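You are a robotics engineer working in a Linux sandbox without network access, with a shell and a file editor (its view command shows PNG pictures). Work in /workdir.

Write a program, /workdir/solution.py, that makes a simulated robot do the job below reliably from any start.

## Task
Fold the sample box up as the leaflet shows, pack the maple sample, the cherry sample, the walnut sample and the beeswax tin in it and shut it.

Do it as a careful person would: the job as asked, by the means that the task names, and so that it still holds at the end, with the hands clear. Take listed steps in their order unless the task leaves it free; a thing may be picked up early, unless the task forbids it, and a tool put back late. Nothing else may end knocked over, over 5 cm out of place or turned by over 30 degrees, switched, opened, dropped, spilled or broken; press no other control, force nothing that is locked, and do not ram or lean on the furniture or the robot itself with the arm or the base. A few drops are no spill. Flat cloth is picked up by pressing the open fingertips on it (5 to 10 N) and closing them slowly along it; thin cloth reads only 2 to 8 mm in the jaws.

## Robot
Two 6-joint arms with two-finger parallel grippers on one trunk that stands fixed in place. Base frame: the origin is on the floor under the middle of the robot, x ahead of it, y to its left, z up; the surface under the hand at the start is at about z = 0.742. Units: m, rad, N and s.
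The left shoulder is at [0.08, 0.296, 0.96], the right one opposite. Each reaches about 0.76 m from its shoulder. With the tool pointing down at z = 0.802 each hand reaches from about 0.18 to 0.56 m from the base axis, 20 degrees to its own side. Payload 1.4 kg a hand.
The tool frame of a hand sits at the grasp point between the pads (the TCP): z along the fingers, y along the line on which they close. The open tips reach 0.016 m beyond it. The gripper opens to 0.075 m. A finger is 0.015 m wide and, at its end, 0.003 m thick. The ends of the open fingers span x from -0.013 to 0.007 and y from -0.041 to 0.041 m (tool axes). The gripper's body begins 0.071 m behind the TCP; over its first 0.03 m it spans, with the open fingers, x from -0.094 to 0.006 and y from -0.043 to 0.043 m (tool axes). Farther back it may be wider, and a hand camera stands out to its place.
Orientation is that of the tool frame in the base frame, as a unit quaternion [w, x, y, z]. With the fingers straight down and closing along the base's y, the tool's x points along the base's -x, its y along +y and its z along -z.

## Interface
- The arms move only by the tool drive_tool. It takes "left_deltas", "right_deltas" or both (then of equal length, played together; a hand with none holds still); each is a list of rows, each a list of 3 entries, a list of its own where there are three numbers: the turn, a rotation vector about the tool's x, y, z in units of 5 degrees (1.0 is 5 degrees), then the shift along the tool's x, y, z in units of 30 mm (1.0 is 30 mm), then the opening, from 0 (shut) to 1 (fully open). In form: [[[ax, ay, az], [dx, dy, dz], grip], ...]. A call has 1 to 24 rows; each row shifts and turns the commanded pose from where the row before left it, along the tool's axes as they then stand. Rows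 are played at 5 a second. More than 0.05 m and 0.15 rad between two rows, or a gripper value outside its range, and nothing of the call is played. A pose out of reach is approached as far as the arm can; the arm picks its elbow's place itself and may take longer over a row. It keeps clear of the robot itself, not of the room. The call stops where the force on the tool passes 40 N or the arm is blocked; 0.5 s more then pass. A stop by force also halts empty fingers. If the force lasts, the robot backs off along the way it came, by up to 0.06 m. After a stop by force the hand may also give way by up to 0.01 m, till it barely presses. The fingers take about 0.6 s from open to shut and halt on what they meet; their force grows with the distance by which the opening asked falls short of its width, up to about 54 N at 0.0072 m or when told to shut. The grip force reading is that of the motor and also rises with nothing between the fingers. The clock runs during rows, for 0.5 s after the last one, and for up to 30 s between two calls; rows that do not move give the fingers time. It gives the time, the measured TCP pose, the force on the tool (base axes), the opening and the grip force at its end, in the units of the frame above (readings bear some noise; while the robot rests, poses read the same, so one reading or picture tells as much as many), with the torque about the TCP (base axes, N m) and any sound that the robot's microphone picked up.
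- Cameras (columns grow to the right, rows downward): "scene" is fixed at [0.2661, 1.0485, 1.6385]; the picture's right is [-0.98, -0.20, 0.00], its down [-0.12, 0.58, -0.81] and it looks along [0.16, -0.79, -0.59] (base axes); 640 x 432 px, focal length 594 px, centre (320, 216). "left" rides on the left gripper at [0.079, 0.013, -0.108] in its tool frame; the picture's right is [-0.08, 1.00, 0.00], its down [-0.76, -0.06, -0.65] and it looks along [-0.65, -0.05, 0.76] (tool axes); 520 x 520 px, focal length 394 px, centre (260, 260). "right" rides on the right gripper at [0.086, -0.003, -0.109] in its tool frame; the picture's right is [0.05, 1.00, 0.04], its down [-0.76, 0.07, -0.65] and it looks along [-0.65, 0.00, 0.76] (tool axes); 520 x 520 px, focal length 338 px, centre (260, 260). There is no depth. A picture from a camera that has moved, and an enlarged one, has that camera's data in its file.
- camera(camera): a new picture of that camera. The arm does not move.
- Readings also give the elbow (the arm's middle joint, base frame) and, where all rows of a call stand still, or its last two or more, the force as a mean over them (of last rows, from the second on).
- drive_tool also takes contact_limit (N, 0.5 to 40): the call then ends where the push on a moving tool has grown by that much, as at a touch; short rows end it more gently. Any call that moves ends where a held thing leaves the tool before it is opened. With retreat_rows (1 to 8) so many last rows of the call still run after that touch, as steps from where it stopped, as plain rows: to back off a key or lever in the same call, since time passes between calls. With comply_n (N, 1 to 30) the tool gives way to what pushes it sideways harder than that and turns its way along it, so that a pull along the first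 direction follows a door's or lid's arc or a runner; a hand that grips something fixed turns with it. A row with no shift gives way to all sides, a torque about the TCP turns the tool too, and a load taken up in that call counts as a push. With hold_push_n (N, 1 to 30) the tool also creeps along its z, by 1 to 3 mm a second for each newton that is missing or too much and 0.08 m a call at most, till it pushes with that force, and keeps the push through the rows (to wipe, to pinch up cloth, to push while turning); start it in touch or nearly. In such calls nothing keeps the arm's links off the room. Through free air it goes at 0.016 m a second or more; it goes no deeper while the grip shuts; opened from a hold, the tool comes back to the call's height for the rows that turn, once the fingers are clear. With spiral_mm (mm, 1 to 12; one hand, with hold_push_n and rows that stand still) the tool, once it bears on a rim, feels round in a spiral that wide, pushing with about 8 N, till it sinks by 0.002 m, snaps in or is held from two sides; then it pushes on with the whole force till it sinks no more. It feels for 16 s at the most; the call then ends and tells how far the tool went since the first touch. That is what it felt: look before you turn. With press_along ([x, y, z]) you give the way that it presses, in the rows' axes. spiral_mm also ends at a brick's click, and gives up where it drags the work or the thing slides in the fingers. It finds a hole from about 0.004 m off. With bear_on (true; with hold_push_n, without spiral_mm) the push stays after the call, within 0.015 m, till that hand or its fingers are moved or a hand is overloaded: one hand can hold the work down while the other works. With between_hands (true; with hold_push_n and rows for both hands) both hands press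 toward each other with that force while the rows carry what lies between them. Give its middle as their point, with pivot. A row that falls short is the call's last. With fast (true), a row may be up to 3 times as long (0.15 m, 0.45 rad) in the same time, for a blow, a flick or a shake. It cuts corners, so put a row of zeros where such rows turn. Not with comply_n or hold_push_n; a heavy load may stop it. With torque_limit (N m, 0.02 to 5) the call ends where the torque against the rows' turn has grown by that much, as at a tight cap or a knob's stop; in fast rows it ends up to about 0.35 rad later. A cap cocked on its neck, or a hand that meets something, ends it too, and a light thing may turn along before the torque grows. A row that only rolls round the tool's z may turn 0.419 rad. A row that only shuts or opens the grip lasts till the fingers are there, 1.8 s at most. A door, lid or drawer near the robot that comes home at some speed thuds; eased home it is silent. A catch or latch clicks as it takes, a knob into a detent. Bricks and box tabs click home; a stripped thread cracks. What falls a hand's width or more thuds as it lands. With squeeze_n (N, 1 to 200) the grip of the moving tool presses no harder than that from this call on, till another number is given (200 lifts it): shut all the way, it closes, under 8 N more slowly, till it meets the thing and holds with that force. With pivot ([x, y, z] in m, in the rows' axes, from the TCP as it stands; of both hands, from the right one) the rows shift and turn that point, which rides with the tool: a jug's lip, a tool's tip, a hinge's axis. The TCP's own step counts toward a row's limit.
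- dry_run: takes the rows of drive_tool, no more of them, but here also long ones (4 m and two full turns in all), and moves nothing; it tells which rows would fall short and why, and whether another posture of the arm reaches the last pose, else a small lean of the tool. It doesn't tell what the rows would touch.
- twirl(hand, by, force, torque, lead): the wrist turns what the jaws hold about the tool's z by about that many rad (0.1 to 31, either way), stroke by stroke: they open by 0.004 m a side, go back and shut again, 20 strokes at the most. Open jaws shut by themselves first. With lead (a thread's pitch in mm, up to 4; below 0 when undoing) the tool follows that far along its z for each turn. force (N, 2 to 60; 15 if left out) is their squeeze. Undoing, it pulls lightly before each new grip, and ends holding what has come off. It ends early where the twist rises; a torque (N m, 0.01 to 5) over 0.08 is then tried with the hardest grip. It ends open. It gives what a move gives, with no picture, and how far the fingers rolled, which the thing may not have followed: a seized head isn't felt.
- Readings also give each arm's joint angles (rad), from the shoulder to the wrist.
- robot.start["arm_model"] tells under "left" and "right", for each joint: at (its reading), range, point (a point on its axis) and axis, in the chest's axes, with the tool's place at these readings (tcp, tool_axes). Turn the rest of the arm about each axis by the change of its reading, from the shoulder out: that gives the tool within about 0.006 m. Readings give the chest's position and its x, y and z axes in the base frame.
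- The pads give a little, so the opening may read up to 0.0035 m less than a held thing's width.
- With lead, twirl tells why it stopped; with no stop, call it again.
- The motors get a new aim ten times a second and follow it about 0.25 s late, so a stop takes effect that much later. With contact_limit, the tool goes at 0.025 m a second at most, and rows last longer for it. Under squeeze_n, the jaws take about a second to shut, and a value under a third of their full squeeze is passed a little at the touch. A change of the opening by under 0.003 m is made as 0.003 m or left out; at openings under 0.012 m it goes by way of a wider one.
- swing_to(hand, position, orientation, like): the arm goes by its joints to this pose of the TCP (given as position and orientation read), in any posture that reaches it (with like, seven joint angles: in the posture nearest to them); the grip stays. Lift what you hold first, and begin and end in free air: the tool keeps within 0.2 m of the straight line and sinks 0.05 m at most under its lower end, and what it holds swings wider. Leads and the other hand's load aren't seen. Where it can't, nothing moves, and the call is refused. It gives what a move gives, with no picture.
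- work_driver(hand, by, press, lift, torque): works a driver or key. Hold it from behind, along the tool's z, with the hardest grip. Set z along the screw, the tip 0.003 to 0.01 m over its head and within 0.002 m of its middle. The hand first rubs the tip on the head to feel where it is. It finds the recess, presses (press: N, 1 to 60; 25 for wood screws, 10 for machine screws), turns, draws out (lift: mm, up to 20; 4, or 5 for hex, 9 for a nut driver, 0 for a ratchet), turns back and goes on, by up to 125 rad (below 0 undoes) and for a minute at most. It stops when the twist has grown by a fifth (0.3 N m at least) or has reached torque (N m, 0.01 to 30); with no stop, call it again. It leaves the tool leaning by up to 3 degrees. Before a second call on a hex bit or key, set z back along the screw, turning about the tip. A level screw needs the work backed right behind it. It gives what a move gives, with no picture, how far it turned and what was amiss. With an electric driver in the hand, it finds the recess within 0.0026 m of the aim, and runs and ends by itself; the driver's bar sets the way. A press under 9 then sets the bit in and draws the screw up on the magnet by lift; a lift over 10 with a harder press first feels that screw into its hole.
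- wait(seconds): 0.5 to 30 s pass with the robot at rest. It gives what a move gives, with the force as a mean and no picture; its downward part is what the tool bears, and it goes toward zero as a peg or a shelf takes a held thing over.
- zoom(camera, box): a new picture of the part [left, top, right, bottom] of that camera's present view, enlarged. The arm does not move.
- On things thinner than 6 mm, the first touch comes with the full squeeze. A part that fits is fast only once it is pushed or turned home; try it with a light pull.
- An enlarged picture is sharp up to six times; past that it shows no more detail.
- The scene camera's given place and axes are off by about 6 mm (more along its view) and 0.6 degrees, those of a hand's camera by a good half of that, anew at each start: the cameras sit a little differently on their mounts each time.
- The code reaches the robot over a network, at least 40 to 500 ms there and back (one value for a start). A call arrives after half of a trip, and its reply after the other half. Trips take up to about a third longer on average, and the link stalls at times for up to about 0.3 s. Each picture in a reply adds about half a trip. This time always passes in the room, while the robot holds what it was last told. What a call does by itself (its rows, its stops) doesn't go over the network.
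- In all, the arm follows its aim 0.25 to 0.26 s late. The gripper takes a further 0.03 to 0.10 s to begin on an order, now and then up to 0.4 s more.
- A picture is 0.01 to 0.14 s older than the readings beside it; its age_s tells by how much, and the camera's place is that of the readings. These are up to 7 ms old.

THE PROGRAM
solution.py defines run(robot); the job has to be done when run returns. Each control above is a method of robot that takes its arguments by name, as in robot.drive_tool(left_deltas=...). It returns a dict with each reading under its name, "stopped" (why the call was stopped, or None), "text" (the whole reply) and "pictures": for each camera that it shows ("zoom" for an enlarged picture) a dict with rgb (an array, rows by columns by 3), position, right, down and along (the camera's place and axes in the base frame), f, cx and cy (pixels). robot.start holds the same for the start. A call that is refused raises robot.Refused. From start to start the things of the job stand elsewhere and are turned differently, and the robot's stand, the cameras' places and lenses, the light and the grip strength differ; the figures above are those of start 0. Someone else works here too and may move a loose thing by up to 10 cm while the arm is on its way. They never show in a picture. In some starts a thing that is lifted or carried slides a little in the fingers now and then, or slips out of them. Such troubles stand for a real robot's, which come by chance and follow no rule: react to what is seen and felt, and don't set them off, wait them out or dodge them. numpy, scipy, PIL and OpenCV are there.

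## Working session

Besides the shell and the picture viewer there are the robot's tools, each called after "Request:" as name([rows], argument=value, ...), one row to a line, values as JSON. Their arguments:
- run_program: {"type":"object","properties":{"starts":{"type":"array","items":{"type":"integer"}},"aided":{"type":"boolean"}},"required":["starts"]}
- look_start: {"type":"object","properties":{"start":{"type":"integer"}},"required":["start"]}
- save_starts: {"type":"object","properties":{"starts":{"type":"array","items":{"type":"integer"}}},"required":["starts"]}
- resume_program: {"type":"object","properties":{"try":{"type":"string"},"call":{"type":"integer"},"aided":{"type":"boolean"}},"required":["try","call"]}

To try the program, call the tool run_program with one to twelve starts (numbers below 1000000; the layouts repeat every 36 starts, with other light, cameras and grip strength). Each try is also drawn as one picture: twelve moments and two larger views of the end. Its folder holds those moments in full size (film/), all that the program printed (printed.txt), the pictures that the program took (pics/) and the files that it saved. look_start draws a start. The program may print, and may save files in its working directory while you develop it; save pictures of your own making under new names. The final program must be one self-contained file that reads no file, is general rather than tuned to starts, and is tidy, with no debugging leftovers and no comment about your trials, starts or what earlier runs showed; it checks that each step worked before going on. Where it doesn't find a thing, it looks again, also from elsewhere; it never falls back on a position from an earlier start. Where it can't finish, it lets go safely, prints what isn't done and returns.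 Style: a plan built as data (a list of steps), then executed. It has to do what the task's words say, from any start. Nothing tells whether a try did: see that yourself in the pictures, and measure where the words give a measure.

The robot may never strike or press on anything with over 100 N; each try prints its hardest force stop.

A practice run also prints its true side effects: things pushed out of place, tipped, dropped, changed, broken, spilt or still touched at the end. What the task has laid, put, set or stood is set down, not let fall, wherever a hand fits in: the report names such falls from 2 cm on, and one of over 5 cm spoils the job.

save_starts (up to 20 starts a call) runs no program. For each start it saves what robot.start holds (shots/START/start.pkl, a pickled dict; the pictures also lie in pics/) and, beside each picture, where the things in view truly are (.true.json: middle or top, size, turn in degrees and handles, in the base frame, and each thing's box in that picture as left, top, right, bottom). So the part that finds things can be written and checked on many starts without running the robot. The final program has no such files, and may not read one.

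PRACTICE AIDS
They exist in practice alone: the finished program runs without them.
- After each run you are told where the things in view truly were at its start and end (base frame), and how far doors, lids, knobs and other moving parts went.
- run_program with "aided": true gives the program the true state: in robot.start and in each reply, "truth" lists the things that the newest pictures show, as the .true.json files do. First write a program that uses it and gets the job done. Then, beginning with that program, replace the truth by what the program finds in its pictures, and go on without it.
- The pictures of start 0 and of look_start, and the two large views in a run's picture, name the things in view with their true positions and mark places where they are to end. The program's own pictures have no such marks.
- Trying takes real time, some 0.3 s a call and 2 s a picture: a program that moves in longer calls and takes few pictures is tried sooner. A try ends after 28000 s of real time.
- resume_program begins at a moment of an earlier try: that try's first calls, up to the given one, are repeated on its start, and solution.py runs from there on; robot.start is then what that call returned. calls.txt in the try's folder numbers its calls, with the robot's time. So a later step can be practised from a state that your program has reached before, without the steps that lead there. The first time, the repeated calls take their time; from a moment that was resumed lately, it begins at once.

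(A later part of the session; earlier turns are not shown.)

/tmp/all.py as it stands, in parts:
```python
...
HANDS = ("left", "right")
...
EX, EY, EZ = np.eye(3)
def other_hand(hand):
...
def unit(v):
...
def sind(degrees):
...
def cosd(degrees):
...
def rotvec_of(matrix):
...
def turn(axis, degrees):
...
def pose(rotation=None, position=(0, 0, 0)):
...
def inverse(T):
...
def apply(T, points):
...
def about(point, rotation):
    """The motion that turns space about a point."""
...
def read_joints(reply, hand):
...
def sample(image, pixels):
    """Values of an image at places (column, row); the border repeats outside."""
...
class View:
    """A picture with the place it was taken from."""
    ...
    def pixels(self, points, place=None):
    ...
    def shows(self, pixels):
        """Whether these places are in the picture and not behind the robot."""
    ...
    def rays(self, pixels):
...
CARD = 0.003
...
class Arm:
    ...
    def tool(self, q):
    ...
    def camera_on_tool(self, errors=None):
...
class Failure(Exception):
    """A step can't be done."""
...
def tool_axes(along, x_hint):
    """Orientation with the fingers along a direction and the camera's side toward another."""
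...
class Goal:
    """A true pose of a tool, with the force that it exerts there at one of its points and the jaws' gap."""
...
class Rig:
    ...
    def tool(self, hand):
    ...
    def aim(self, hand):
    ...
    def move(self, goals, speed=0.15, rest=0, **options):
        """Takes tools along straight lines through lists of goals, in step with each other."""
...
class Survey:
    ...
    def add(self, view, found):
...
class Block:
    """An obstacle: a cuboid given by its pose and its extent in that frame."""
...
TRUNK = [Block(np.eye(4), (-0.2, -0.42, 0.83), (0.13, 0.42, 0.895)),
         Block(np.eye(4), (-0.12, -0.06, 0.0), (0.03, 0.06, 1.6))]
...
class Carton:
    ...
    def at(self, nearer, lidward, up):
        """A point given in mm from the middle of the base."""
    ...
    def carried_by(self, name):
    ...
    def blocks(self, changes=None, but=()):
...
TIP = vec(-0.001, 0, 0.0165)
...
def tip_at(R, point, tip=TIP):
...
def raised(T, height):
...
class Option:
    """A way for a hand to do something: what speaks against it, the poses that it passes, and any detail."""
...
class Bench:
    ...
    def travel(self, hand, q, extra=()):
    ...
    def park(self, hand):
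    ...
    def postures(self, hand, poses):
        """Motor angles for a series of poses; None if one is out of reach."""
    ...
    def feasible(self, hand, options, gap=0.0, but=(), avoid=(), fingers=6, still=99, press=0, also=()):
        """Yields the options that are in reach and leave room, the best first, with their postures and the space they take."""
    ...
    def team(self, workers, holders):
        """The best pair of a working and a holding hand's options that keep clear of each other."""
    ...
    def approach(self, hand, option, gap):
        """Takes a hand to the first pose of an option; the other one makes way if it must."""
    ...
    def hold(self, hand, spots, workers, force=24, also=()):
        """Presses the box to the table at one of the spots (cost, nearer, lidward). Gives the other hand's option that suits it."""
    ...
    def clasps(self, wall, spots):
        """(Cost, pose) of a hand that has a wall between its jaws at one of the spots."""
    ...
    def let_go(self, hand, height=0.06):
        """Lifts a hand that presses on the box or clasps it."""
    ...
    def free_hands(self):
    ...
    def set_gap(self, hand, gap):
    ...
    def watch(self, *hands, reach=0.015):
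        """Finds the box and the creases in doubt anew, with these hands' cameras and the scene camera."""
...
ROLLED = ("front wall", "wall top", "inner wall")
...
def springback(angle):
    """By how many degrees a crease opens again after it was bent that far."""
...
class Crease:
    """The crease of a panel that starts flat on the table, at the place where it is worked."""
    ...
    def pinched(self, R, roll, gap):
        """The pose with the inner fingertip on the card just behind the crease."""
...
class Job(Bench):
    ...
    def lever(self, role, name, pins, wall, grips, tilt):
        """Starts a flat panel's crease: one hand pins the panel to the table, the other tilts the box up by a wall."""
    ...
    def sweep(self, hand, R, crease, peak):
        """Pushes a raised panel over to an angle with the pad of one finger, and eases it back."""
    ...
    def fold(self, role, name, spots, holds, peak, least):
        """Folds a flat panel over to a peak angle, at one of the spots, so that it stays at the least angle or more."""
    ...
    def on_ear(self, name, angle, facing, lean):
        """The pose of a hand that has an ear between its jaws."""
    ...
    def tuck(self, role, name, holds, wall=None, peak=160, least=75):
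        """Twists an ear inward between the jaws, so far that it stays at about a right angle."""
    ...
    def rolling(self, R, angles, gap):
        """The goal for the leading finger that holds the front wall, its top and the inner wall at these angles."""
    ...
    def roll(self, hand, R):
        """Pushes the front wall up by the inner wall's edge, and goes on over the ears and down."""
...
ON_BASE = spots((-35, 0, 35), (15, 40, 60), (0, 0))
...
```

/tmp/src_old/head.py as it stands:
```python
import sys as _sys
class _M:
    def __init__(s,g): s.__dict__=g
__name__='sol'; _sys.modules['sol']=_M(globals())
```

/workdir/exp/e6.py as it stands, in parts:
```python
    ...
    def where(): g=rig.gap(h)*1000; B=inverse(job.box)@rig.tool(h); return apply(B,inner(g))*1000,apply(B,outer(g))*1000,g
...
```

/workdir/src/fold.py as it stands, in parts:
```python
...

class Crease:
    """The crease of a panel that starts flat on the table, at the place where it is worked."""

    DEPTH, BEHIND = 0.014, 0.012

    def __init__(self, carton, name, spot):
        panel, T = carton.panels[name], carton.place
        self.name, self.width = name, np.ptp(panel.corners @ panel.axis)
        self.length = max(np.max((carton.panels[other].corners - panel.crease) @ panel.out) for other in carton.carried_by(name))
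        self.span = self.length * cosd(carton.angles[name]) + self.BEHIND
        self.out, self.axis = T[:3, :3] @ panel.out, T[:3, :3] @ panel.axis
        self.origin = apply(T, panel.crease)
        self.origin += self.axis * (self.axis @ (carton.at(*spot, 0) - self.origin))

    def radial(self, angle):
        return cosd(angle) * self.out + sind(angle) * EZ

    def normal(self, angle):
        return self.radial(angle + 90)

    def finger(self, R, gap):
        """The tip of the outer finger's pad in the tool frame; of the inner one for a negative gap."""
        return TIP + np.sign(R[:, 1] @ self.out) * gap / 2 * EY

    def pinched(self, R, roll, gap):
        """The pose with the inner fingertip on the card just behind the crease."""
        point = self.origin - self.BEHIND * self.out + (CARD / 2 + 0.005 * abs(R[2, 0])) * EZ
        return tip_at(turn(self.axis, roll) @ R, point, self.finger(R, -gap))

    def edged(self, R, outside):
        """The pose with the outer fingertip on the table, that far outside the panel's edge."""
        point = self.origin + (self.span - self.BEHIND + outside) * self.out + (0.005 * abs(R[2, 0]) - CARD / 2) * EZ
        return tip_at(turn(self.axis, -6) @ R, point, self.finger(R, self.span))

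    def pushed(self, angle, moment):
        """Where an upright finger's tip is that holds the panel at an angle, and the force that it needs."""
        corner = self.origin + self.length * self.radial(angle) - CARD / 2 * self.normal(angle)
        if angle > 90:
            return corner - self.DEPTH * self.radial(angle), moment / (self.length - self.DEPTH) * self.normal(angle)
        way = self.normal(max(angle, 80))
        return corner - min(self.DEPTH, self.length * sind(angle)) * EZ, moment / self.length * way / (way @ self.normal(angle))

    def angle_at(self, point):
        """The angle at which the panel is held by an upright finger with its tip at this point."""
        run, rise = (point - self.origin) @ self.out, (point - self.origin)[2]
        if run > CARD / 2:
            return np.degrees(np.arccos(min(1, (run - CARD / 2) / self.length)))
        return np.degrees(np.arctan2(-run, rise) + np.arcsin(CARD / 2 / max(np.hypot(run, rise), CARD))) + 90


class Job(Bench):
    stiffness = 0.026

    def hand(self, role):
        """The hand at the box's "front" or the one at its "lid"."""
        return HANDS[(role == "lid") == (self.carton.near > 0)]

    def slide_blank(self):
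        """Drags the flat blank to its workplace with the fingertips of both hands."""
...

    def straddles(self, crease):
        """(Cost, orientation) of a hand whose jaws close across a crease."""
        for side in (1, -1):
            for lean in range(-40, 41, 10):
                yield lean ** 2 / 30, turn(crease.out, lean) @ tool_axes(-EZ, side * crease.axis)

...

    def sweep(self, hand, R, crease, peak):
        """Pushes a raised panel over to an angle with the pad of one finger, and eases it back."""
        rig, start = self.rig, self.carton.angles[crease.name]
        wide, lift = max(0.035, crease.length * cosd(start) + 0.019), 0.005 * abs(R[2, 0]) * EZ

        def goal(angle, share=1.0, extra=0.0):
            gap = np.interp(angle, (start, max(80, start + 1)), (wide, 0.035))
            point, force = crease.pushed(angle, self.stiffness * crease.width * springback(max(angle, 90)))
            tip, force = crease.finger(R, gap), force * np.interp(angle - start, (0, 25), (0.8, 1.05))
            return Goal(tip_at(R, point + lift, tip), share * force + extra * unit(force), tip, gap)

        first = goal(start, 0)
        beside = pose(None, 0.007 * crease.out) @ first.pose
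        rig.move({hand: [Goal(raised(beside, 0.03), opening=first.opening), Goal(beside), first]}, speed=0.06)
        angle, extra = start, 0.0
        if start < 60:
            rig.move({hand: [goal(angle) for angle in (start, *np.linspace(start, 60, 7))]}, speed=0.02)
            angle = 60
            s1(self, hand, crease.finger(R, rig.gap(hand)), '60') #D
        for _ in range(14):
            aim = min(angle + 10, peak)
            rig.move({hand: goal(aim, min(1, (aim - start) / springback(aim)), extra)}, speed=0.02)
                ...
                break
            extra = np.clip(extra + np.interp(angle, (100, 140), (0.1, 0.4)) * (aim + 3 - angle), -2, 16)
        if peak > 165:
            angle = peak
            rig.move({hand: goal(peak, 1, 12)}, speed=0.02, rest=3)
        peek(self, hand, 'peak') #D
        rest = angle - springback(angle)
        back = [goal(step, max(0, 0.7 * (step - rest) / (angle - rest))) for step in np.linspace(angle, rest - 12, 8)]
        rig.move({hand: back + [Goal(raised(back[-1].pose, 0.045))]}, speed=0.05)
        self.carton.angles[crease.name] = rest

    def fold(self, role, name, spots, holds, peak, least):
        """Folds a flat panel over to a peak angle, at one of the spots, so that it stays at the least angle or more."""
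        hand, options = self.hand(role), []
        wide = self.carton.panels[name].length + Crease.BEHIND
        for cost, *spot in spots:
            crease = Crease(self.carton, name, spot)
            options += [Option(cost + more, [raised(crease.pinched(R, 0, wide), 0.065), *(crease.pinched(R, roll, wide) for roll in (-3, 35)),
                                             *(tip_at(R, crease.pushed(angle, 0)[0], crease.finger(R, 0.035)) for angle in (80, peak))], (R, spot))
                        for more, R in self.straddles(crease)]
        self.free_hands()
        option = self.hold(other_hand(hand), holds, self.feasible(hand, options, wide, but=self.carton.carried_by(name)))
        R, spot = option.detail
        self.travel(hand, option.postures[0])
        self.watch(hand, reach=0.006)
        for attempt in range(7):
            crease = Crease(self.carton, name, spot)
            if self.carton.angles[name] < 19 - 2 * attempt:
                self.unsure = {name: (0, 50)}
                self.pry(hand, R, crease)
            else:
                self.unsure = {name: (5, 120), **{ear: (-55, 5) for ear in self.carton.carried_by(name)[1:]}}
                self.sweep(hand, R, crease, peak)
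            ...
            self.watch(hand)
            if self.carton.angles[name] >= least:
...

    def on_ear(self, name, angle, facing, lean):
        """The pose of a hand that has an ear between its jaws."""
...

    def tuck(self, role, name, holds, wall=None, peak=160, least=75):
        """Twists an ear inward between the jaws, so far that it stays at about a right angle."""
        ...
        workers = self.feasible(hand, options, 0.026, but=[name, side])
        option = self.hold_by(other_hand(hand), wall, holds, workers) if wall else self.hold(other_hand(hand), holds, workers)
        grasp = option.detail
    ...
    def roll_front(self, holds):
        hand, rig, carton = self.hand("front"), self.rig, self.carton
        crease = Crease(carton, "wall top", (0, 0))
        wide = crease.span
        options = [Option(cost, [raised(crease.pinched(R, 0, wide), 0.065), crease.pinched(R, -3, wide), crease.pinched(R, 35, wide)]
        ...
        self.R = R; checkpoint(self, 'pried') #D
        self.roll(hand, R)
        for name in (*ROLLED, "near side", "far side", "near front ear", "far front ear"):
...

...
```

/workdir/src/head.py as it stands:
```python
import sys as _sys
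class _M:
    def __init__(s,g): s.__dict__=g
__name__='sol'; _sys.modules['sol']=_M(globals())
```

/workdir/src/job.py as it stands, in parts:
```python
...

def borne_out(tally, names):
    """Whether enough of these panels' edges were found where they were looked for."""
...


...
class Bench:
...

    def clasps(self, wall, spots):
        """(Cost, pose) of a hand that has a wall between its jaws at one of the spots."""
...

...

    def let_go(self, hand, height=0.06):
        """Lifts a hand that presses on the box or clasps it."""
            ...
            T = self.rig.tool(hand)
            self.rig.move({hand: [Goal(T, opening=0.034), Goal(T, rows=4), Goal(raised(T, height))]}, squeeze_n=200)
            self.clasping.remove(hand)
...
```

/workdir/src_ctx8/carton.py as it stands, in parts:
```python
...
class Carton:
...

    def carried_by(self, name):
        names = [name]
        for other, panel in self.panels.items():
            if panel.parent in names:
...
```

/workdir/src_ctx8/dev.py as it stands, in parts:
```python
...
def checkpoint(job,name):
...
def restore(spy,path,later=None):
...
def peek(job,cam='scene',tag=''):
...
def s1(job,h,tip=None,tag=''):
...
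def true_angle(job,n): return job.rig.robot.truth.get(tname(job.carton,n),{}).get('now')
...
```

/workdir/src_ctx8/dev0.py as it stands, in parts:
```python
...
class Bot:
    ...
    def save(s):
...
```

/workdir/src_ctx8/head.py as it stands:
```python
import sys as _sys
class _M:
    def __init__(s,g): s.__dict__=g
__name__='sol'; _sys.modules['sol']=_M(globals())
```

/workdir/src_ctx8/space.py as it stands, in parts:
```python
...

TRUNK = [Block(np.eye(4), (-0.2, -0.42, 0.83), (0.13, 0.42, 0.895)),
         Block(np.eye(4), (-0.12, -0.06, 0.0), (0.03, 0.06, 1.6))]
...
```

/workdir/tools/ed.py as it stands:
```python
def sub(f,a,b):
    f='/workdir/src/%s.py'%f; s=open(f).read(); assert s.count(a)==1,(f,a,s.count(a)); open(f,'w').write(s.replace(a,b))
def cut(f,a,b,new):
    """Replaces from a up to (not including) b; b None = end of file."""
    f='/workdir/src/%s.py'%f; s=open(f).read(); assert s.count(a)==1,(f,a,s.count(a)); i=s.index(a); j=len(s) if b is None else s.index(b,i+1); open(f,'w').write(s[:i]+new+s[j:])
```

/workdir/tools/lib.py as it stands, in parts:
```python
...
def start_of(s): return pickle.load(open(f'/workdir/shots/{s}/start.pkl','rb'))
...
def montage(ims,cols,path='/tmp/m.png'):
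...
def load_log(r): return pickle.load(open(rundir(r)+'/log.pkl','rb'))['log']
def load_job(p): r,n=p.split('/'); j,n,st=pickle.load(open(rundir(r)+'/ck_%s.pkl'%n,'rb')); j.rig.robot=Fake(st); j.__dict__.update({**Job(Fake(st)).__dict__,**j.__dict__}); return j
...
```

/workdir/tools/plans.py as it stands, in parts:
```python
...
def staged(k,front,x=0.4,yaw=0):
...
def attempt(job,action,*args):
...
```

```bash
cd /workdir; python3 - <<'E'
exec(open('tools/ed.py').read())
cut('fold','class Crease:','class Job(Bench):','''class Crease:
    """A panel's crease, at the spot where it is worked by a finger that slants outward by some degrees."""

    DEPTH = 0.014

    def __init__(self, carton, name, spot=(0, 0), slant=0):
        panel, T = carton.panels[name], carton.place
        self.name, self.slant, self.width = name, slant, np.ptp(panel.corners @ panel.axis)
        self.length = max(np.max((carton.panels[other].corners - panel.crease) @ panel.out) for other in carton.carried_by(name))
        self.out, self.axis = T[:3, :3] @ panel.out, T[:3, :3] @ panel.axis
        self.origin = apply(T, panel.crease)
        self.origin += self.axis * (self.axis @ (carton.at(*spot, 0) - self.origin))

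    def radial(self, angle):
        return cosd(angle) * self.out + sind(angle) * EZ

    def normal(self, angle):
        return self.radial(angle + 90)

    def finger(self, R, gap):
        """The tip of the outer finger's pad in the tool frame."""
        return TIP + np.sign(R[:, 1] @ self.out) * gap / 2 * EY

    def straddles(self):
        """(Cost, orientation) of a hand whose jaws close across the crease."""
        for side, lean in itertools.product((1, -1), range(-40, 41, 10)):
            yield lean ** 2 / 30, turn(self.axis, -self.slant) @ turn(self.out, lean) @ tool_axes(-EZ, side * self.axis)

    def above(self, R):
        return tip_at(R, self.origin + 0.02 * self.out + 0.08 * EZ)

    def pushed(self, angle, moment=0.0):
        """Where the tip of a finger is that holds the panel at an angle, and the force that it needs."""
        corner = self.origin + self.length * self.radial(angle) - CARD / 2 * self.normal(angle)
        if angle > 90 - self.slant:
            return corner - self.DEPTH * self.radial(angle), moment / (self.length - self.DEPTH) * self.normal(angle)
        way, depth = self.normal(max(angle, 80 - 1.5 * self.slant)), min(self.DEPTH, self.length * sind(angle + self.slant))
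        return corner - depth * self.radial(90 - self.slant), moment / self.length * way / (way @ self.normal(angle))

    def angle_at(self, point):
        """The angle at which the panel is held by a finger with its tip at this point."""
        run, rise = (point - self.origin) @ self.radial(-self.slant), (point - self.origin) @ self.normal(-self.slant)
        if run > CARD / 2:
            return np.degrees(np.arccos(min(1, (run - CARD / 2) / self.length))) - self.slant
        return np.degrees(np.arctan2(-run, rise) + np.arcsin(CARD / 2 / max(np.hypot(run, rise), CARD))) + 90 - self.slant


''')
cut('fold','    def straddles(self, crease):','    def sweep(','''    def lever(self, role, name, pins, handles, tilt, least=12):
        """Starts a flat panel's crease: one hand pins the panel to the table, the other tilts the box up by a wall."""
        hand, rig, carton = self.hand(role), self.rig, self.carton
        crease, risen, options = Crease(carton, name), copy.copy(carton), []

        def tilted(T, angle, lag=0.0):
            """A pose that goes along with the box, but for a share of the turn, by which the wall swivels in the jaws."""
            return about(crease.origin, turn(crease.axis, -angle)) @ about(T[:3, 3], turn(crease.axis, lag * angle)) @ T

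        for cost, T in self.clasps(handles):
            for lag in (0, 0.4, 0.8) if abs(T[:3, 1] @ crease.axis) > 0.9 else (0,):
                options.append(Option(cost + 30 * lag, [withdrawn(T), T, tilted(T, tilt / 2, lag), tilted(T, tilt, lag)], lag))
        risen.place = tilted(carton.place, tilt)
        self.free_hands()
        lifters = self.feasible(hand, options, 0.03, but=[name for wall in handles for name in carton.carried_by(wall)])
        option = self.hold(other_hand(hand), pins, lifters, 14, risen.blocks(but=carton.carried_by(name)))
        T, lag, rest = option.poses[1], option.detail, tilt - springback(tilt)
        print('    lag', lag) #D
        self.clasp(hand, option, 0, 10 if lag else 30)
        self.unsure = {name: (0, 45)}
        for angle in (10, 20, 30, 40, tilt): rig.move({hand: [Goal(tilted(T, angle, lag), 1.5 * EZ)]}, speed=0.06); s1(self, hand); print(angle, angles(rig.robot)) #D
        peek(self, tag='lever') #D
        rig.move({hand: [Goal(tilted(T, angle, lag)) for angle in np.linspace(tilt, rest, 4)]}, speed=0.08)
        self.let_go(other_hand(hand), 0.08)
        rig.move({hand: [Goal(tilted(T, angle, lag)) for angle in np.linspace(rest, 0, 4)]}, speed=0.06, rest=1)
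        self.let_go(hand)
        self.watch(*HANDS)
        if carton.angles[name] < least:
            raise Failure(f"the {name} stays flat")

''')
sub('fold','''        beside = pose(None, 0.007 * crease.out) @ first.pose
        rig.move({hand: [Goal(raised(beside, 0.03), opening=first.opening), Goal(beside), first]}, speed=0.06)''',
'''        beside = pose(None, 0.008 * crease.out) @ first.pose
        rig.move({hand: [Goal(withdrawn(beside, 0.035), opening=first.opening), Goal(beside), first]}, speed=0.06)''')
sub('fold','back + [Goal(raised(back[-1].pose, 0.045))]}, speed=0.05)','back + [Goal(withdrawn(back[-1].pose, 0.045)), Goal(crease.above(R))]}, speed=0.05, rest=1)')
cut('fold','    def fold(self','    def on_ear(','''    def fold(self, role, name, spots, holds, peak, least, slant=0):
        """Folds a panel over to a peak angle, at one of the spots, so that it stays at the least angle or more."""
        hand, carton, options = self.hand(role), self.carton, []
        for cost, *spot in spots:
            crease = Crease(carton, name, spot, slant)
            stages = [(crease.pushed(angle)[0], gap) for angle, gap in ((carton.angles[name], 0.066), (80, 0.035), (peak, 0.035))]
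            options += [Option(cost + more, [crease.above(R), *(tip_at(R, point, crease.finger(R, gap)) for point, gap in stages)], (R, spot))
                        for more, R in crease.straddles()]
        self.free_hands()
        option = self.hold(other_hand(hand), holds, self.feasible(hand, options, 0.06, but=carton.carried_by(name)))
        R, spot = option.detail
        self.travel(hand, option.postures[0])
        self.watch(hand, reach=0.006)
        for _ in range(3):
            self.unsure = {name: (0, 120), **{ear: (-55, 5) for ear in carton.carried_by(name)[1:]}}
            self.sweep(hand, R, Crease(carton, name, spot, slant), peak)
            self.watch(hand)
            if carton.angles[name] >= least:
                return
        raise Failure(f"the {name} doesn't stay up")

''')
cut('fold','''        crease = Crease(carton, "wall top", (0, 0))
        wide''','        self.roll(hand, R)','''        crease = Crease(carton, "wall top")
        options = [Option(cost, [crease.above(R), *(self.rolling(R, angles, 0.045).pose
                                                    for angles in ((0, 15, 0), (45, 40, 5), (90, 60, 10), (90, 90, 80)))], R)
                   for cost, R in crease.straddles()]
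        self.free_hands()
        option = self.hold(other_hand(hand), holds, self.feasible(hand, options, 0.066, but=ROLLED))
        R = option.detail
        self.travel(hand, option.postures[0])
        self.watch(hand, reach=0.006)
        self.R = R; checkpoint(self, 'pried') #D
''')
sub('job','''def borne_out(''','''def withdrawn(T, height=0.055):
    """A hand's pose, raised along what stands between its jaws."""
    return pose(None, height * unit(EZ - T[:3, 1] * T[2, 1])) @ T


def borne_out(''')
cut('job','    def clasps(','    def let_go(','''    def clasps(self, handles):
        """(Cost, pose) of a hand that has a wall between its jaws; handles gives the spots for each wall."""
        carton = self.carton
        for wall, spots in handles.items():
            along = carton.place[:3, :3] @ carton.panels[wall].axis
            slope = about(apply(carton.place, carton.panels[wall].crease), turn(along, carton.angles[wall] - 90))
            for (cost, *spot), side, lean in itertools.product(spots, (1, -1), range(-40, 41, 10)):
                R = turn(np.cross(EZ, along), lean) @ tool_axes(-EZ, side * along)
                yield cost + lean ** 2 / 40, slope @ tip_at(R, carton.at(*spot, 28))

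    def clasp(self, hand, option, force=8, squeeze=25):
        """Takes a wall between the jaws and holds the box down by it."""
        self.approach(hand, option, 0.034)
        T = option.poses[1]
        self.clasping.add(hand)
        self.rig.move({hand: [Goal(T), Goal(T, opening=0), Goal(T, rows=5), Goal(T, -force * EZ, TIP)]}, speed=0.06, squeeze_n=squeeze)

    def hold_by(self, hand, handles, workers):
        """Holds the box by a wall. Gives the other hand's option that suits it."""
        options = [Option(cost, [withdrawn(T), T]) for cost, T in self.clasps(handles)]
        worker, holder = self.team(workers, self.feasible(hand, options, 0.03, but=self.carton.carried_by(*handles), press=8))
        self.clasp(hand, holder)
        return worker

''')
sub('job','Goal(T, rows=4), Goal(raised(T, height))]','Goal(T, rows=4), Goal(withdrawn(T, height))]')
sub('carton','''    def carried_by(self, name):
        names = [name]
''','''    def carried_by(self, *names):
        names = list(names)
''')
sub('fold','but=[name for wall in handles for name in carton.carried_by(wall)])','but=carton.carried_by(*handles))')
sub('fold','def tuck(self, role, name, holds, wall=None, peak=160, least=75):','def tuck(self, role, name, holds, peak=160, least=75):')
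sub('fold','option = self.hold_by(other_hand(hand), wall, holds, workers) if wall else self.hold(other_hand(hand), holds, workers)','option = (self.hold_by if isinstance(holds, dict) else self.hold)(other_hand(hand), holds, workers)')
E
cat > /tmp/p.py <<'E'
exec(open('/workdir/tools/plans.py').read())
for edge in (.17,.19,.22,.26,.31):
  for fr in (0,.07):
    print('tip up',edge,fr); attempt(staged(0,fr,edge+.125),Job.fold,'front','near side',spots((0,),(-68,-45,-20,0),(0,0),1.5),ON_BASE,105,45,20)
for a in (45,60):
  j=staged(0,.07); j.carton.angles['near side']=a
  print('far side',a); attempt(j,Job.lever,'front','far side',spots((-128,),(30,50,68),(-128,30),1),{'near side':spots((96.5,),(-62,-40,-20),(96.5,0),1)},50)
S=lambda vs,b:{w:spots((u,),vs,(u,b),1) for w,u in (('near side',96.5),('far side',-96.5))}
FW={'front wall':spots((-50,0,50),(-78,),(0,-78),1)}
tilt=50
print('wall top'); attempt(staged(4,.07),Job.lever,'lid','wall top',spots((-40,0,40),(-138,),(0,-138),1),S((0,20,40,62),60),tilt)
print('back wall'); attempt(staged(7,-.01),Job.lever,'front','back wall',spots((-30,0,30),(120,),(0,120),1),S((-55,-30),-60),tilt)
print('flap'); attempt(staged(7,-.01),Job.lever,'front','flap',spots((-30,0,30),(312,),(0,312),1),S((-30,0,30,55),0),42)
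print('far wing'); attempt(staged(7,-.01),Job.lever,'front','far wing',spots((-122,),(200,225,250),(-122,200),1),FW,tilt)
E
time python3 /tmp/p.py 2>&1 | cut -c1-150
```

```text
tip up 0.17 0
   FAIL the hands have no room to work together
tip up 0.17 0.07
   FAIL the hands have no room to work together
tip up 0.19 0
   FAIL the hands have no room to work together
tip up 0.19 0.07
   FAIL the hands have no room to work together
tip up 0.22 0
   work cost 46 room 0.10 at (112 -68 -4) lean 20 z (-34 0) q (69 12 126 34 109 -22) q3>125 
   hold cost 10 room 1.00 at (-35 15 2) lean 0 z (-0 0) q (42 53 69 57 90 -0) q3>64 apart 37 total 56
tip up 0.22 0.07
   work cost 39 room 0.10 at (112 -20 -4) lean 20 z (-34 0) q (67 8 131 32 109 -24) q3>130 
   hold cost 18 room 1.00 at (-35 40 2) lean 10 z (-4 -17) q (44 51 72 48 85 -2) q3>68 apart 35 total 57
tip up 0.26 0
   work cost 22 room 0.70 at (112 -45 -4) lean 22 z (-34 17) q (61 11 127 22 102 -32) q3>125 
   hold cost 14 room 1.00 at (-35 15 2) lean 10 z (-6 -16) q (36 51 72 48 85 -2) q3>68 apart 40 total 36
tip up 0.26 0.07
   work cost 16 room 0.70 at (112 0 -4) lean 22 z (-34 17) q (59 7 132 21 102 -35) q3>130 
   hold cost 21 room 1.00 at (-35 60 2) lean 10 z (-13 -11) q (41 53 68 48 90 -0) q3>63 apart 32 total 38
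tip up 0.31 0
   work cost 19 room 0.70 at (112 -20 -4) lean 22 z (-34 17) q (56 20 115 24 101 -37) q3>111 
   hold cost 21 room 1.00 at (-35 60 2) lean 10 z (-15 -9) q (30 53 68 48 90 -0) q3>63 apart 35 total 39
tip up 0.31 0.07
   work cost 26 room 0.70 at (112 -68 -4) lean 22 z (-34 17) q (42 2 138 18 95 -51) q3>134 
   hold cost 20 room 1.00 at (-0 60 2) lean 10 z (-13 -11) q (36 53 68 48 89 41) q3>64 apart 36 total 46
far side 45
   FAIL the hands have no room to work together
far side 60
   work cost 43 room 0.58 at (110 -40 24) lean 41 z (-43 50) q (50 -14 165 -13 91 -48) q3>74 
   hold cost 28 room 1.00 at (-128 68 2) lean 20 z (-16 -30) q (24 59 61 42 78 83) q3>58 apart 39 total 71
wall top
   work cost 47 room 1.00 at (98 62 28) lean 30 z (-3 -50) q (47 17 117 20 71 -39) q3>66 
   hold cost 17 room 1.00 at (-0 -138 2) lean 20 z (-9 33) q (2 32 111 30 71 33) q3>109 apart 64 total 64
back wall
   work cost 35 room 0.99 at (96 -55 28) lean 20 z (-0 34) q (44 17 115 33 76 -45) q3>81 
   hold cost 19 room 1.00 at (30 120 2) lean 20 z (16 -30) q (20 40 95 47 70 -10) q3>92 apart 34 total 54
flap
   work cost 58 room 1.00 at (96 -30 28) lean 30 z (-0 50) q (43 15 120 22 68 -43) q3>56 
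   hold cost 0 room 1.00 at (-0 312 2) lean 0 z (-0 0) q (-4 35 102 43 90 -0) q3>98 apart 123 total 58
far wing
   work cost 34 room 1.00 at (-0 -78 28) lean 20 z (-34 0) q (36 27 100 35 102 34) q3>65 
   hold cost 3 room 1.00 at (-122 200 2) lean 0 z (-0 0) q (16 53 68 58 90 -85) q3>64 apart 124 total 37
real	1m35.277s
user	1m35.251s
sys	0m0.165s
```

```bash
cd /workdir; ls shots | tr '\n' ' '; cat > /tmp/p.py <<'E'
exec(open('/workdir/tools/lib.py').read())
ims=[]
for s in (35,26,10,23,24,14):
    st=start_of(s); v=View(st['pictures']['scene'],'scene'); print(s,v.place[:3,3])
    im=Image.fromarray(v.rgb.astype(np.uint8)).resize((1280,864),Image.LANCZOS); d=ImageDraw.Draw(im)
    for z in (.83,.895):
        p=v.pixels(np.array([(.13,-.42,z),(.13,.42,z)]))*2; d.line([tuple(p[0]),tuple(p[1])],fill='red')
    c=v.pixels(np.array([(.13,0,.83)]))[0]*2
    ims.append(im.crop((int(c[0]-240),int(c[1]-240),int(c[0]+240),int(c[1]+240))))
montage(ims,3)
E
python3 /tmp/p.py
```

```text
0 1 10 11 12 13 14 15 16 17 18 19 2 20 21 22 23 24 25 26 27 28 29 3 30 31 32 33 34 35 3603 38 4 48 5 6 7 8 9 35 [ 0.22 -0.14  1.82]
26 [-0.11 -0.96  2.32]
10 [0.34 0.66 1.6 ]
23 [ 0.35 -0.73  1.45]
24 [ 0.34 -0.75  1.41]
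14 [ 0.29 -0.67  1.64]
```

View /tmp/m.png

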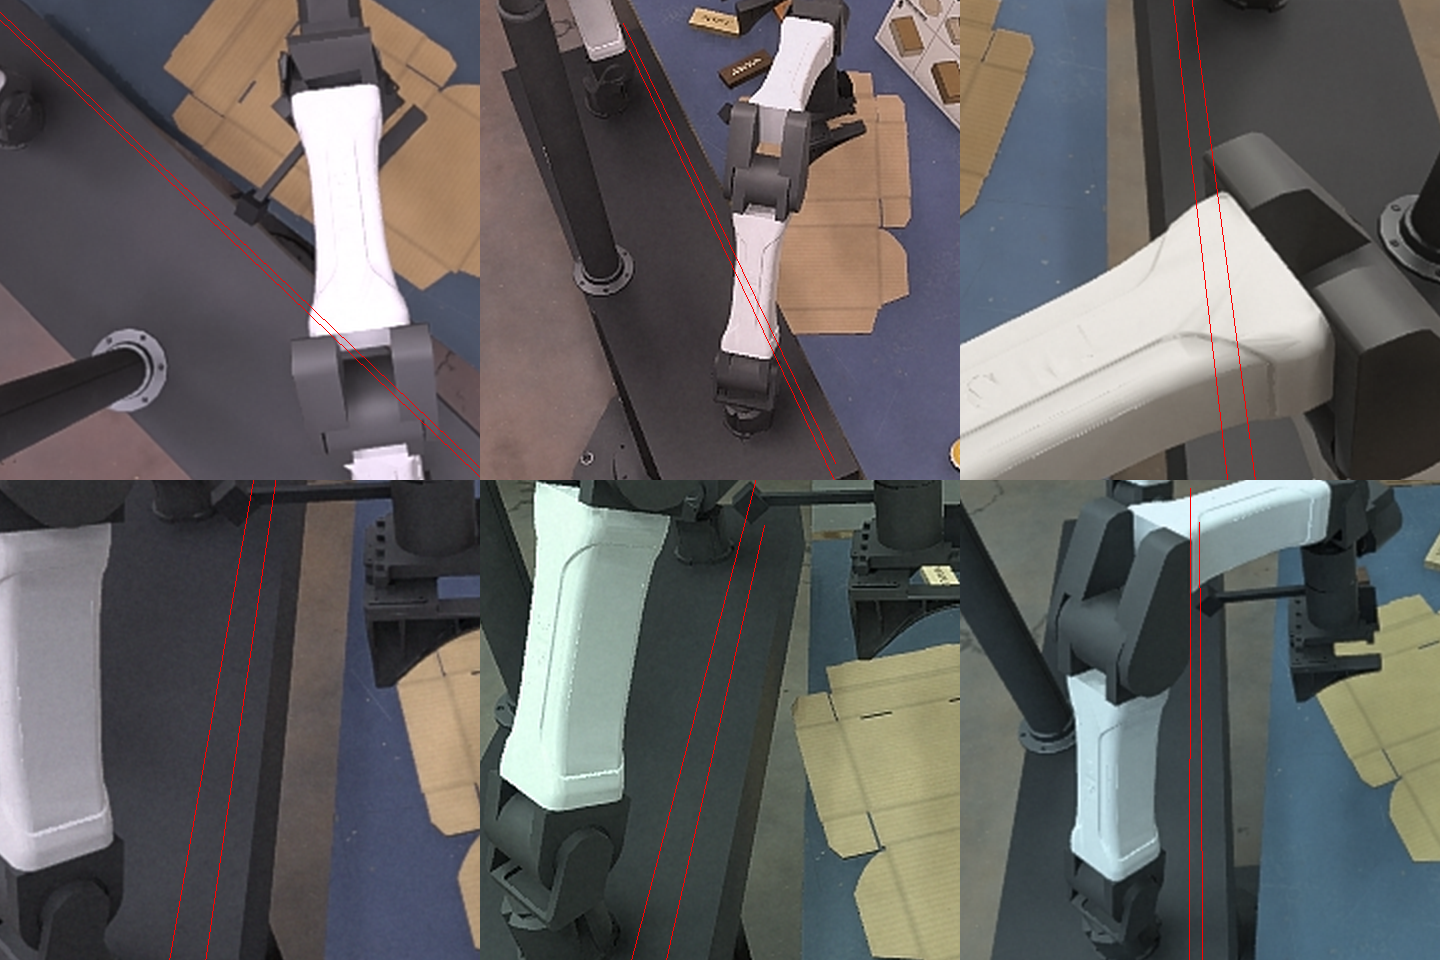

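```bash
cd /workdir; cat > /tmp/p.py <<'E'
exec(open('/workdir/tools/lib.py').read())
xs=np.arange(.10,.20,.002); zs=np.arange(.78,.96,.003); S=np.zeros((len(zs),len(xs))); ys=np.linspace(-.35,.35,70)
for s in range(36):
    v=View(start_of(s)['pictures']['scene'],'scene'); g=np.log(v.rgb.astype(np.float32)+10)
    P=np.stack(np.broadcast_arrays(xs[None,:,None],ys[None,None,:],zs[:,None,None]),-1)
    a,b=v.pixels(P-.003*EX),v.pixels(P+.003*EX); ok=v.shows(a)
    d=sum(np.abs(sample(np.ascontiguousarray(g[...,k]),a.reshape(-1,70,2))-sample(np.ascontiguousarray(g[...,k]),b.reshape(-1,70,2))) for k in range(3)).reshape(ok.shape)
    S+=(np.minimum(d,.6)*ok).sum(-1)
im=cv2.resize(np.uint8(255*(S-S.min())/np.ptp(S))[::-1],None,fx=6,fy=6,interpolation=0); Image.fromarray(im).save('/tmp/m.png')
for k in range(0,len(zs),3): print('%.3f %.3f %.0f'%(zs[k],xs[S[k].argmax()],S[k].max()),end=' | ')
E
python3 /tmp/p.py
```

```text
0.780 0.156 578 | 0.789 0.160 589 | 0.798 0.162 633 | 0.807 0.164 687 | 0.816 0.166 727 | 0.825 0.166 739 | 0.834 0.168 744 | 0.843 0.168 733 | 0.852 0.172 771 | 0.861 0.172 772 | 0.870 0.164 743 | 0.879 0.164 717 | 0.888 0.166 654 | 0.897 0.176 653 | 0.906 0.178 671 | 0.915 0.180 671 | 0.924 0.182 671 | 0.933 0.182 673 | 0.942 0.184 651 | 0.951 0.188 586 | 
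```

```bash
cd /workdir; cat > /tmp/p.py <<'E'
exec(open('/workdir/tools/lib.py').read())
# hand-picked pixels of the top and bottom front edges
D={23:((265,240),(288,240)),24:((280,240),(303,240)),10:((202,400),(183,400)),26:((340,400),None),14:((246,320),(266,320))}
for k in (0,1):
    A=[];b=[]
    for s,ps in D.items():
        if ps[k] is None: continue
        v=View(start_of(s)['pictures']['scene'],'scene'); c=v.pixels(np.array([(.13,0,.83)]))[0]*2
        r=v.rays((np.array([ps[k]])+(c-240).astype(int))/2)[0]; o=v.place[:3,3]; m=r[0]/r[2]
        print(k,s,'x at z=.82,.85,.88,.91',[round(o[0]+m*(z-o[2]),3) for z in (.82,.85,.88,.91)])
log=load_log('073_start39')
ims=[]
for e in log:
    if e['kind']=='pic' and e['cam']!='scene':
        v=View(e['pic'],e['cam']); P=np.array([(.168,y,.86) for y in np.linspace(-.4,.4,41)]); ok=v.shows(v.pixels(P))&(apply(inverse(v.place),P)[:,2]>.05)
        if ok.sum()>8:
            im=Image.fromarray(v.rgb.astype(np.uint8)); d=ImageDraw.Draw(im)
            for z,col in ((.83,'red'),(.86,'yellow'),(.89,'cyan')):
                P[:,2]=z; d.line([tuple(p) for p in v.pixels(P[ok])],fill=col)
            ims.append(im); print(v.place[:3,3])
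if ims: montage(ims[:3],3)
E
python3 /tmp/p.py
```

```text
0 23 x at z=.82,.85,.88,.91 [np.float64(0.148), np.float64(0.157), np.float64(0.166), np.float64(0.176)]
0 24 x at z=.82,.85,.88,.91 [np.float64(0.166), np.float64(0.175), np.float64(0.184), np.float64(0.193)]
0 10 x at z=.82,.85,.88,.91 [np.float64(0.169), np.float64(0.175), np.float64(0.182), np.float64(0.188)]
0 26 x at z=.82,.85,.88,.91 [np.float64(0.162), np.float64(0.156), np.float64(0.151), np.float64(0.145)]
0 14 x at z=.82,.85,.88,.91 [np.float64(0.134), np.float64(0.139), np.float64(0.145), np.float64(0.151)]
1 23 x at z=.82,.85,.88,.91 [np.float64(0.168), np.float64(0.176), np.float64(0.185), np.float64(0.193)]
1 24 x at z=.82,.85,.88,.91 [np.float64(0.19), np.float64(0.197), np.float64(0.205), np.float64(0.212)]
1 10 x at z=.82,.85,.88,.91 [np.float64(0.183), np.float64(0.189), np.float64(0.195), np.float64(0.201)]
1 14 x at z=.82,.85,.88,.91 [np.float64(0.158), np.float64(0.163), np.float64(0.168), np.float64(0.172)]
[0.26 0.16 1.26]
[0.3  0.22 1.3 ]
[0.42 0.29 1.35]
[0.36 0.34 1.32]
[0.19 0.47 1.26]
[ 0.26 -0.15  1.26]
[ 0.29 -0.21  1.3 ]
[ 0.37 -0.34  1.31]
[ 0.2  -0.46  1.26]
[0.64 0.13 0.9 ]
[0.46 0.28 0.91]
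[ 0.36 -0.49  0.92]
```

View /tmp/m.png

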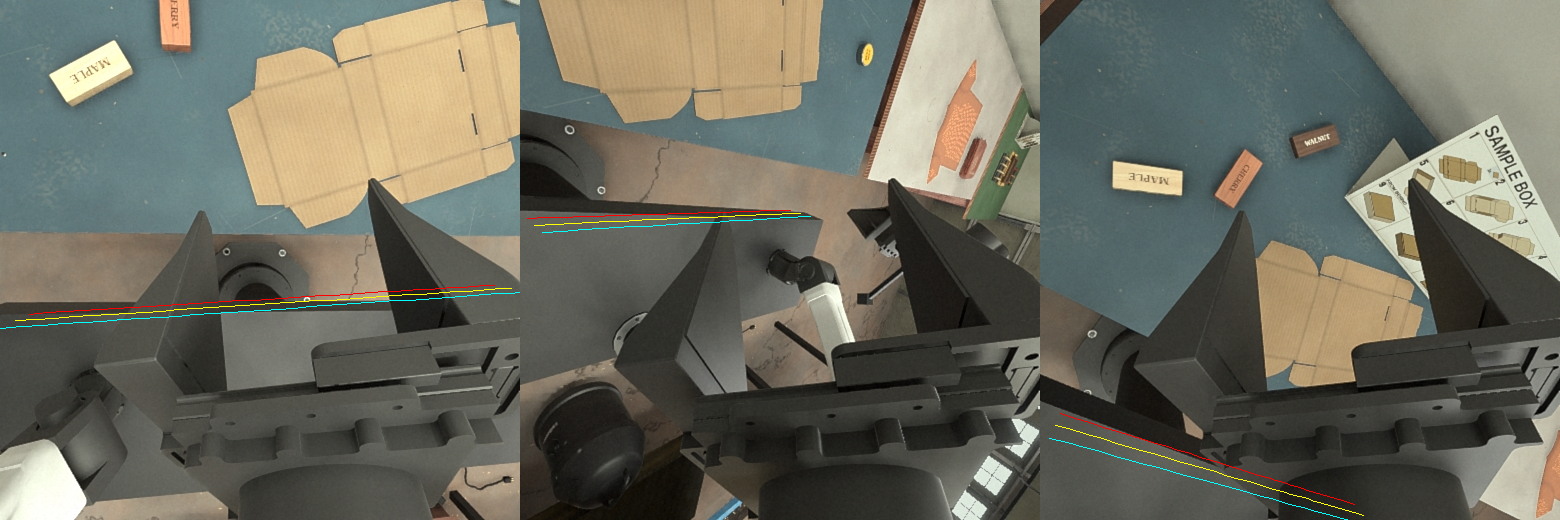

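```bash
cd /workdir; cat > /tmp/p.py <<'E'
exec(open('/workdir/tools/lib.py').read())
xs=np.arange(.12,.21,.002); zs=np.arange(.78,.94,.002); S=np.zeros((len(zs),len(xs))); ys=np.linspace(-.37,.37,70); ims=[]
for r in ('073_start39','073_start43','073_start55'):
  job=load_job(r+'/cal')
  for e in load_log(r):
    if e['kind']=='pic' and e['cam']!='scene':
        arm=job.rig.arms[e['cam']]; v=View(e['pic'],e['cam'],arm.tool(read_joints(e['r'],e['cam']))@arm.camera_on_tool())
        P=np.array([(.168,y,.86) for y in ys]); ok=v.shows(v.pixels(P))&(apply(inverse(v.place),P)[:,2]>.05)
        if ok.sum()<12: continue
        g=np.log(v.rgb.astype(np.float32)+10)
        P=np.stack(np.broadcast_arrays(xs[None,:,None],ys[ok][None,None,:],zs[:,None,None]),-1); n=unit(np.cross(EY,v.place[:3,3]-(.168,0,.86)))
        a,b=v.pixels(P-.0025*n),v.pixels(P+.0025*n)
        d=sum(np.abs(sample(np.ascontiguousarray(g[...,k]),a.reshape(-1,ok.sum(),2))-sample(np.ascontiguousarray(g[...,k]),b.reshape(-1,ok.sum(),2))) for k in range(3)).reshape(a.shape[:-1])
        S+=(np.minimum(d,.6)*v.shows(a)).sum(-1)*(3 if v.place[2,3]<1.05 else 1)
from scipy.ndimage import maximum_filter
for k,j in sorted(zip(*np.where(S==maximum_filter(S,7))),key=lambda p:-S[p])[:4]: print('z %.3f x %.3f %.0f'%(zs[k],xs[j],S[k,j]))
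E
python3 /tmp/p.py
```

```text
z 0.796 x 0.160 901
z 0.858 x 0.160 839
z 0.862 x 0.174 745
z 0.782 x 0.138 657
```

```bash
cd /workdir
python3 - <<'E'
exec(open('tools/ed.py').read())
sub('space','Block(np.eye(4), (-0.2, -0.42, 0.83), (0.13, 0.42, 0.895))','Block(np.eye(4), (-0.2, -0.41, 0.798), (0.16, 0.41, 0.86))')
sub('fold','''    def pushed(self, angle, moment=0.0):''','''    def pinched(self, R, roll, gap):
        """The pose with the inner fingertip on the card just behind the crease."""
        point = self.origin - self.BEHIND * self.out + (CARD / 2 + 0.005 * abs(R[2, 0])) * EZ
        return tip_at(turn(self.axis, roll) @ R, point, self.finger(R, -gap))

    def edged(self, R, outside):
        """The pose with the outer fingertip on the table, that far outside the panel's edge."""
        point = self.origin + (self.span - self.BEHIND + outside) * self.out + (0.005 * abs(R[2, 0]) - CARD / 2) * EZ
        return tip_at(turn(self.axis, -6) @ R, point, self.finger(R, self.span))

    def pushed(self, angle, moment=0.0):''')
sub('fold','    DEPTH = 0.014\n','    DEPTH, BEHIND = 0.014, 0.012\n')
sub('fold','        self.out, self.axis = T','        self.span = self.length * cosd(carton.angles[name]) + self.BEHIND\n        self.out, self.axis = T')
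E
cat > exp/b4.py <<'E'


def trial(job,hand,name,spot,flip,lean,behind,N,P,sq,rate,top=36):
    rig=job.rig; Crease.BEHIND=behind/1000
    crease=Crease(job.carton,name,spot); span=crease.span
    R=turn(crease.out,lean)@tool_axes(-EZ,flip*crease.axis); outer=crease.finger(R,span); out=[]
    def say(tag):
        g=rig.gap(hand); T=rig.tool(hand); roll=np.degrees(rotvec_of(T[:3,:3]@R.T)@crease.axis); f=lambda p:'%.0f,%.1f'%((p-crease.origin)@crease.out*1000,(p-crease.origin)[2]*1000)
        out.append('%s i%s o%s r%.1f g%.1f/%.0f a%s'%(tag,f(apply(T,crease.finger(R,-g))),f(apply(T,crease.finger(R,g))),roll,g*1000,rig.reply[hand+'_gripper_force'],true_angle(job,name)))
    def goal(roll, closer, rows=1):
        gap, force = span-max(0,roll)/12000, N * EZ + P * crease.out
        return Goal(crease.pinched(R, roll, gap), -force, crease.finger(R, -gap), span - closer/1000, rows)
    q=job.postures(hand,[crease.above(R)])
    if not q: print('no reach',flip,lean); return 0
    job.travel(hand,q[0])
    try:
        beside = crease.edged(R, 0.008)
        rig.move({hand: [Goal(raised(beside, 0.02), opening=span), Goal(beside), Goal(beside, -3 * EZ, outer)]}, speed=0.05)
        rig.move({hand: Goal(crease.edged(R, 0), -3 * EZ - 6 * crease.out, outer, rows=6)}, speed=0.02, rest=1)
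        rig.move({hand: [goal(-3.5,0,2),goal(-3.5,sq)]}); say('sq')
        rig.move({hand: [goal(r,sq) for r in np.arange(-3+rate,top+.1,rate)]},speed=.3); say('top')
    except Halt: out.append('halt')
    job.set_gap(hand,span+0.007)
    rig.move({hand: [Goal(raised(rig.aim(hand), 0.003)), Goal(crease.above(R), rows=3)]},rest=1)
    print((flip,lean,behind,N,P,sq,rate),*out,'rest',true_angle(job,name))
    job.unsure={name:(0,40)}; job.watch(hand)
    return true_angle(job,name)
def main(spy):
  global report
  report=lambda *a:0
  job=restore(spy,'081/s4'); rig=job.rig
  job.let_go('left'); job.park('left'); job.park('right')
  T=tip_at(tool_axes(-EZ,job.carton.way(1,0,0)),job.carton.at(0,150,1.5)); job.travel('left',job.postures('left',[raised(T,.03)])[0]); rig.move({'left':[Goal(T),Goal(T,-20*EZ,TIP)]},speed=.06)
  job.set_gap('right',.06); checkpoint(job,'h')
  print(Crease(job.carton,'far side').axis)
  for p in [(-1,0,12,23,4,3.5,2),(1,0,12,23,4,3.5,2),(-1,0,12,23,4,3.5,6),(1,0,12,23,4,3.5,6),(-1,0,4,23,4,3.5,3),(1,0,4,23,4,3.5,3),(1,15,4,23,4,3.5,3),(1,-15,4,23,4,3.5,3),(-1,15,4,23,4,3.5,3),(-1,-15,4,23,4,3.5,3)]:
    try:
        if trial(job,'right','far side',(0,-50),*p)>5: break
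    except Failure as e: print(p,e)
E
./mk b4
```

```text
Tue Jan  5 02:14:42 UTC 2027
```

Request:
resume_program(try="081_start39", call=204, aided=true)

```text
start 39: the program ran to its end; ended at 621 s after 48 calls; force stops 0; side effects: sample box lid is still touched; picture: runs/090_start39/film.png
truly, at the start (base frame, m): sample box middle [0.487, -0.193, 0.746], turned 19.0 degrees; maple sample middle [0.481, 0.333, 0.754], turned 123.0 degrees; sample box inside top [0.486, -0.191, 0.748], turned 19.0 degrees; cherry sample middle [0.578, 0.221, 0.754], turned -177.0 degrees; walnut sample middle [0.741, 0.145, 0.754], turned -32.0 degrees; beeswax tin middle [0.567, -0.548, 0.755], turned 15.0 degrees; sample box left side middle [0.371, -0.233, 0.746], turned to 0.0 degrees (shut 90.0, open 0.0); sample box left front ear middle [0.406, -0.335, 0.746], turned to -0.0 degrees (shut 90.0, open 0.0); sample box left back ear middle [0.336, -0.132, 0.746], turned to 0.0 degrees (shut 90.0, open 0.0); sample box front wall middle [0.522, -0.295, 0.746], turned to -0.0 degrees (shut 90.0, open 0.0); sample box back wall middle [0.452, -0.092, 0.746], turned to -0.0 degrees (shut 90.0, open 0.0); sample box wall top middle [0.531, -0.322, 0.746], turned to -0.0 degrees (shut 90.0, open 0.0); sample box left lid wing middle [0.312, -0.029, 0.746], turned to 0.0 degrees (shut 90.0, open 0.0); sample box inner wall middle [0.54, -0.349, 0.746], turned to -0.0 degrees (shut 90.0, open 0.0); sample box lid middle [0.418, 0.005, 0.746], turned to 0.0 degrees (shut 90.0, open 0.0); sample box right side middle [0.602, -0.153, 0.746], turned to 0.0 degrees (shut 90.0, open 0.0)
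truly, at the end (base frame, m): sample box middle [0.408, -0.071, 0.746], turned 2.0 degrees; maple sample middle [0.336, 0.431, 0.754], turned -180.0 degrees; sample box inside top [0.408, -0.069, 0.748], turned 2.0 degrees; cherry sample middle [0.346, 0.501, 0.754], turned 180.0 degrees; walnut sample middle [0.474, 0.433, 0.754], turned 1.0 degrees; beeswax tin middle [0.322, -0.375, 0.755], turned 16.0 degrees; sample box back wall middle [0.403, 0.036, 0.746], turned to -0.0 degrees (shut 90.0, open 0.0); sample box lid middle [0.399, 0.138, 0.746], turned to 0.0 degrees (shut 90.0, open 0.0); sample box right front ear middle [0.534, -0.173, 0.75], turned to 0.0 degrees (shut 90.0, open 0.0); sample box right side middle [0.53, -0.066, 0.75], turned to 7.4 degrees (shut 90.0, open 0.0); sample box left back ear middle [0.296, 0.03, 0.771], turned to -18.7 degrees (shut 90.0, open 0.0); sample box left lid wing middle [0.287, 0.137, 0.746], turned to 0.1 degrees (shut 90.0, open 0.0); sample box right lid wing middle [0.511, 0.146, 0.746], turned to 0.1 degrees (shut 90.0, open 0.0); sample box right back ear middle [0.525, 0.041, 0.75], turned to 0.0 degrees (shut 90.0, open 0.0); sample box lid flap middle [0.395, 0.236, 0.746], turned to 0.0 degrees (shut 90.0, open 0.0); sample box front wall middle [0.412, -0.178, 0.746], turned to 0.0 degrees (shut 90.0, open 0.0)
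truly, parts that move: sample box left side turns from 90 (shut) to 0 (open) degrees: 0 at the start, 0 to 86.2 on the way, 86.2 at the end; sample box left front ear turns from 90 (shut) to 0 (open) degrees: -0 at the start, -18.2 to -0 on the way, -18.2 at the end; sample box left back ear turns from 90 (shut) to 0 (open) degrees: 0 at the start, -18.7 to 0 on the way, -18.7 at the end; sample box front wall turns from 90 (shut) to 0 (open) degrees: -0 at the start, -0 to -0 on the way, 0 at the end; sample box back wall turns from 90 (shut) to 0 (open) degrees: -0 at the start, -0 to -0 on the way, -0 at the end; sample box wall top turns from 90 (shut) to 0 (open) degrees: -0 at the start, -0 to -0 on the way, -0 at the end; sample box left lid wing turns from 90 (shut) to 0 (open) degrees: 0 at the start, 0 to 0.1 on the way, 0.1 at the end; sample box inner wall turns from 90 (shut) to 0 (open) degrees: -0 at the start, -0 to -0 on the way, -0 at the end
4, 3.5, 3) sq i-3,2.4 o49,-0.5 r-3.1 g52.3/7 a0.2 top i-6,1.5 o34,30.6 r35.7 g49.9/0 a7.4 rest 7.4
```

```bash
cd /workdir; ./out 30 200
```

```text
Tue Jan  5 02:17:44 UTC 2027
/workdir/runs/090_start39
CHECKPOINT h call 211 clock 521.2
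[ 0.1 -1.   0. ]
(-1, 0, 12, 23, 4, 3.5, 2) sq i-10,1.1 o50,-2.1 r-3.1 g59.5/0 a-0.0 top i-12,0.6 o36,34.0 r34.9 g58.3/0 a1.0 rest 1.0
(1, 0, 12, 23, 4, 3.5, 2) the right hand can't reach its way
(-1, 0, 12, 23, 4, 3.5, 6) sq i-11,1.0 o49,-2.3 r-3.2 g59.5/0 a0.7 top i-13,-1.0 o36,30.1 r32.3 g58.3/0 a0.7 rest 0.7
no reach 1 0
(-1, 0, 4, 23, 4, 3.5, 3) sq i-4,1.0 o47,-2.2 r-3.6 g50.4/0 a0.3 top i-5,-0.8 o35,27.5 r35.2 g49.2/0 a0.8 rest 0.8
(1, 0, 4, 23, 4, 3.5, 3) the right hand can't reach its way
(1, 15, 4, 23, 4, 3.5, 3) sq i-3,2.4 o49,-0.5 r-3.1 g52.3/7 a0.2 top i-6,1.5 o34,30.6 r35.7 g49.9/0 a7.4 rest 7.4
```

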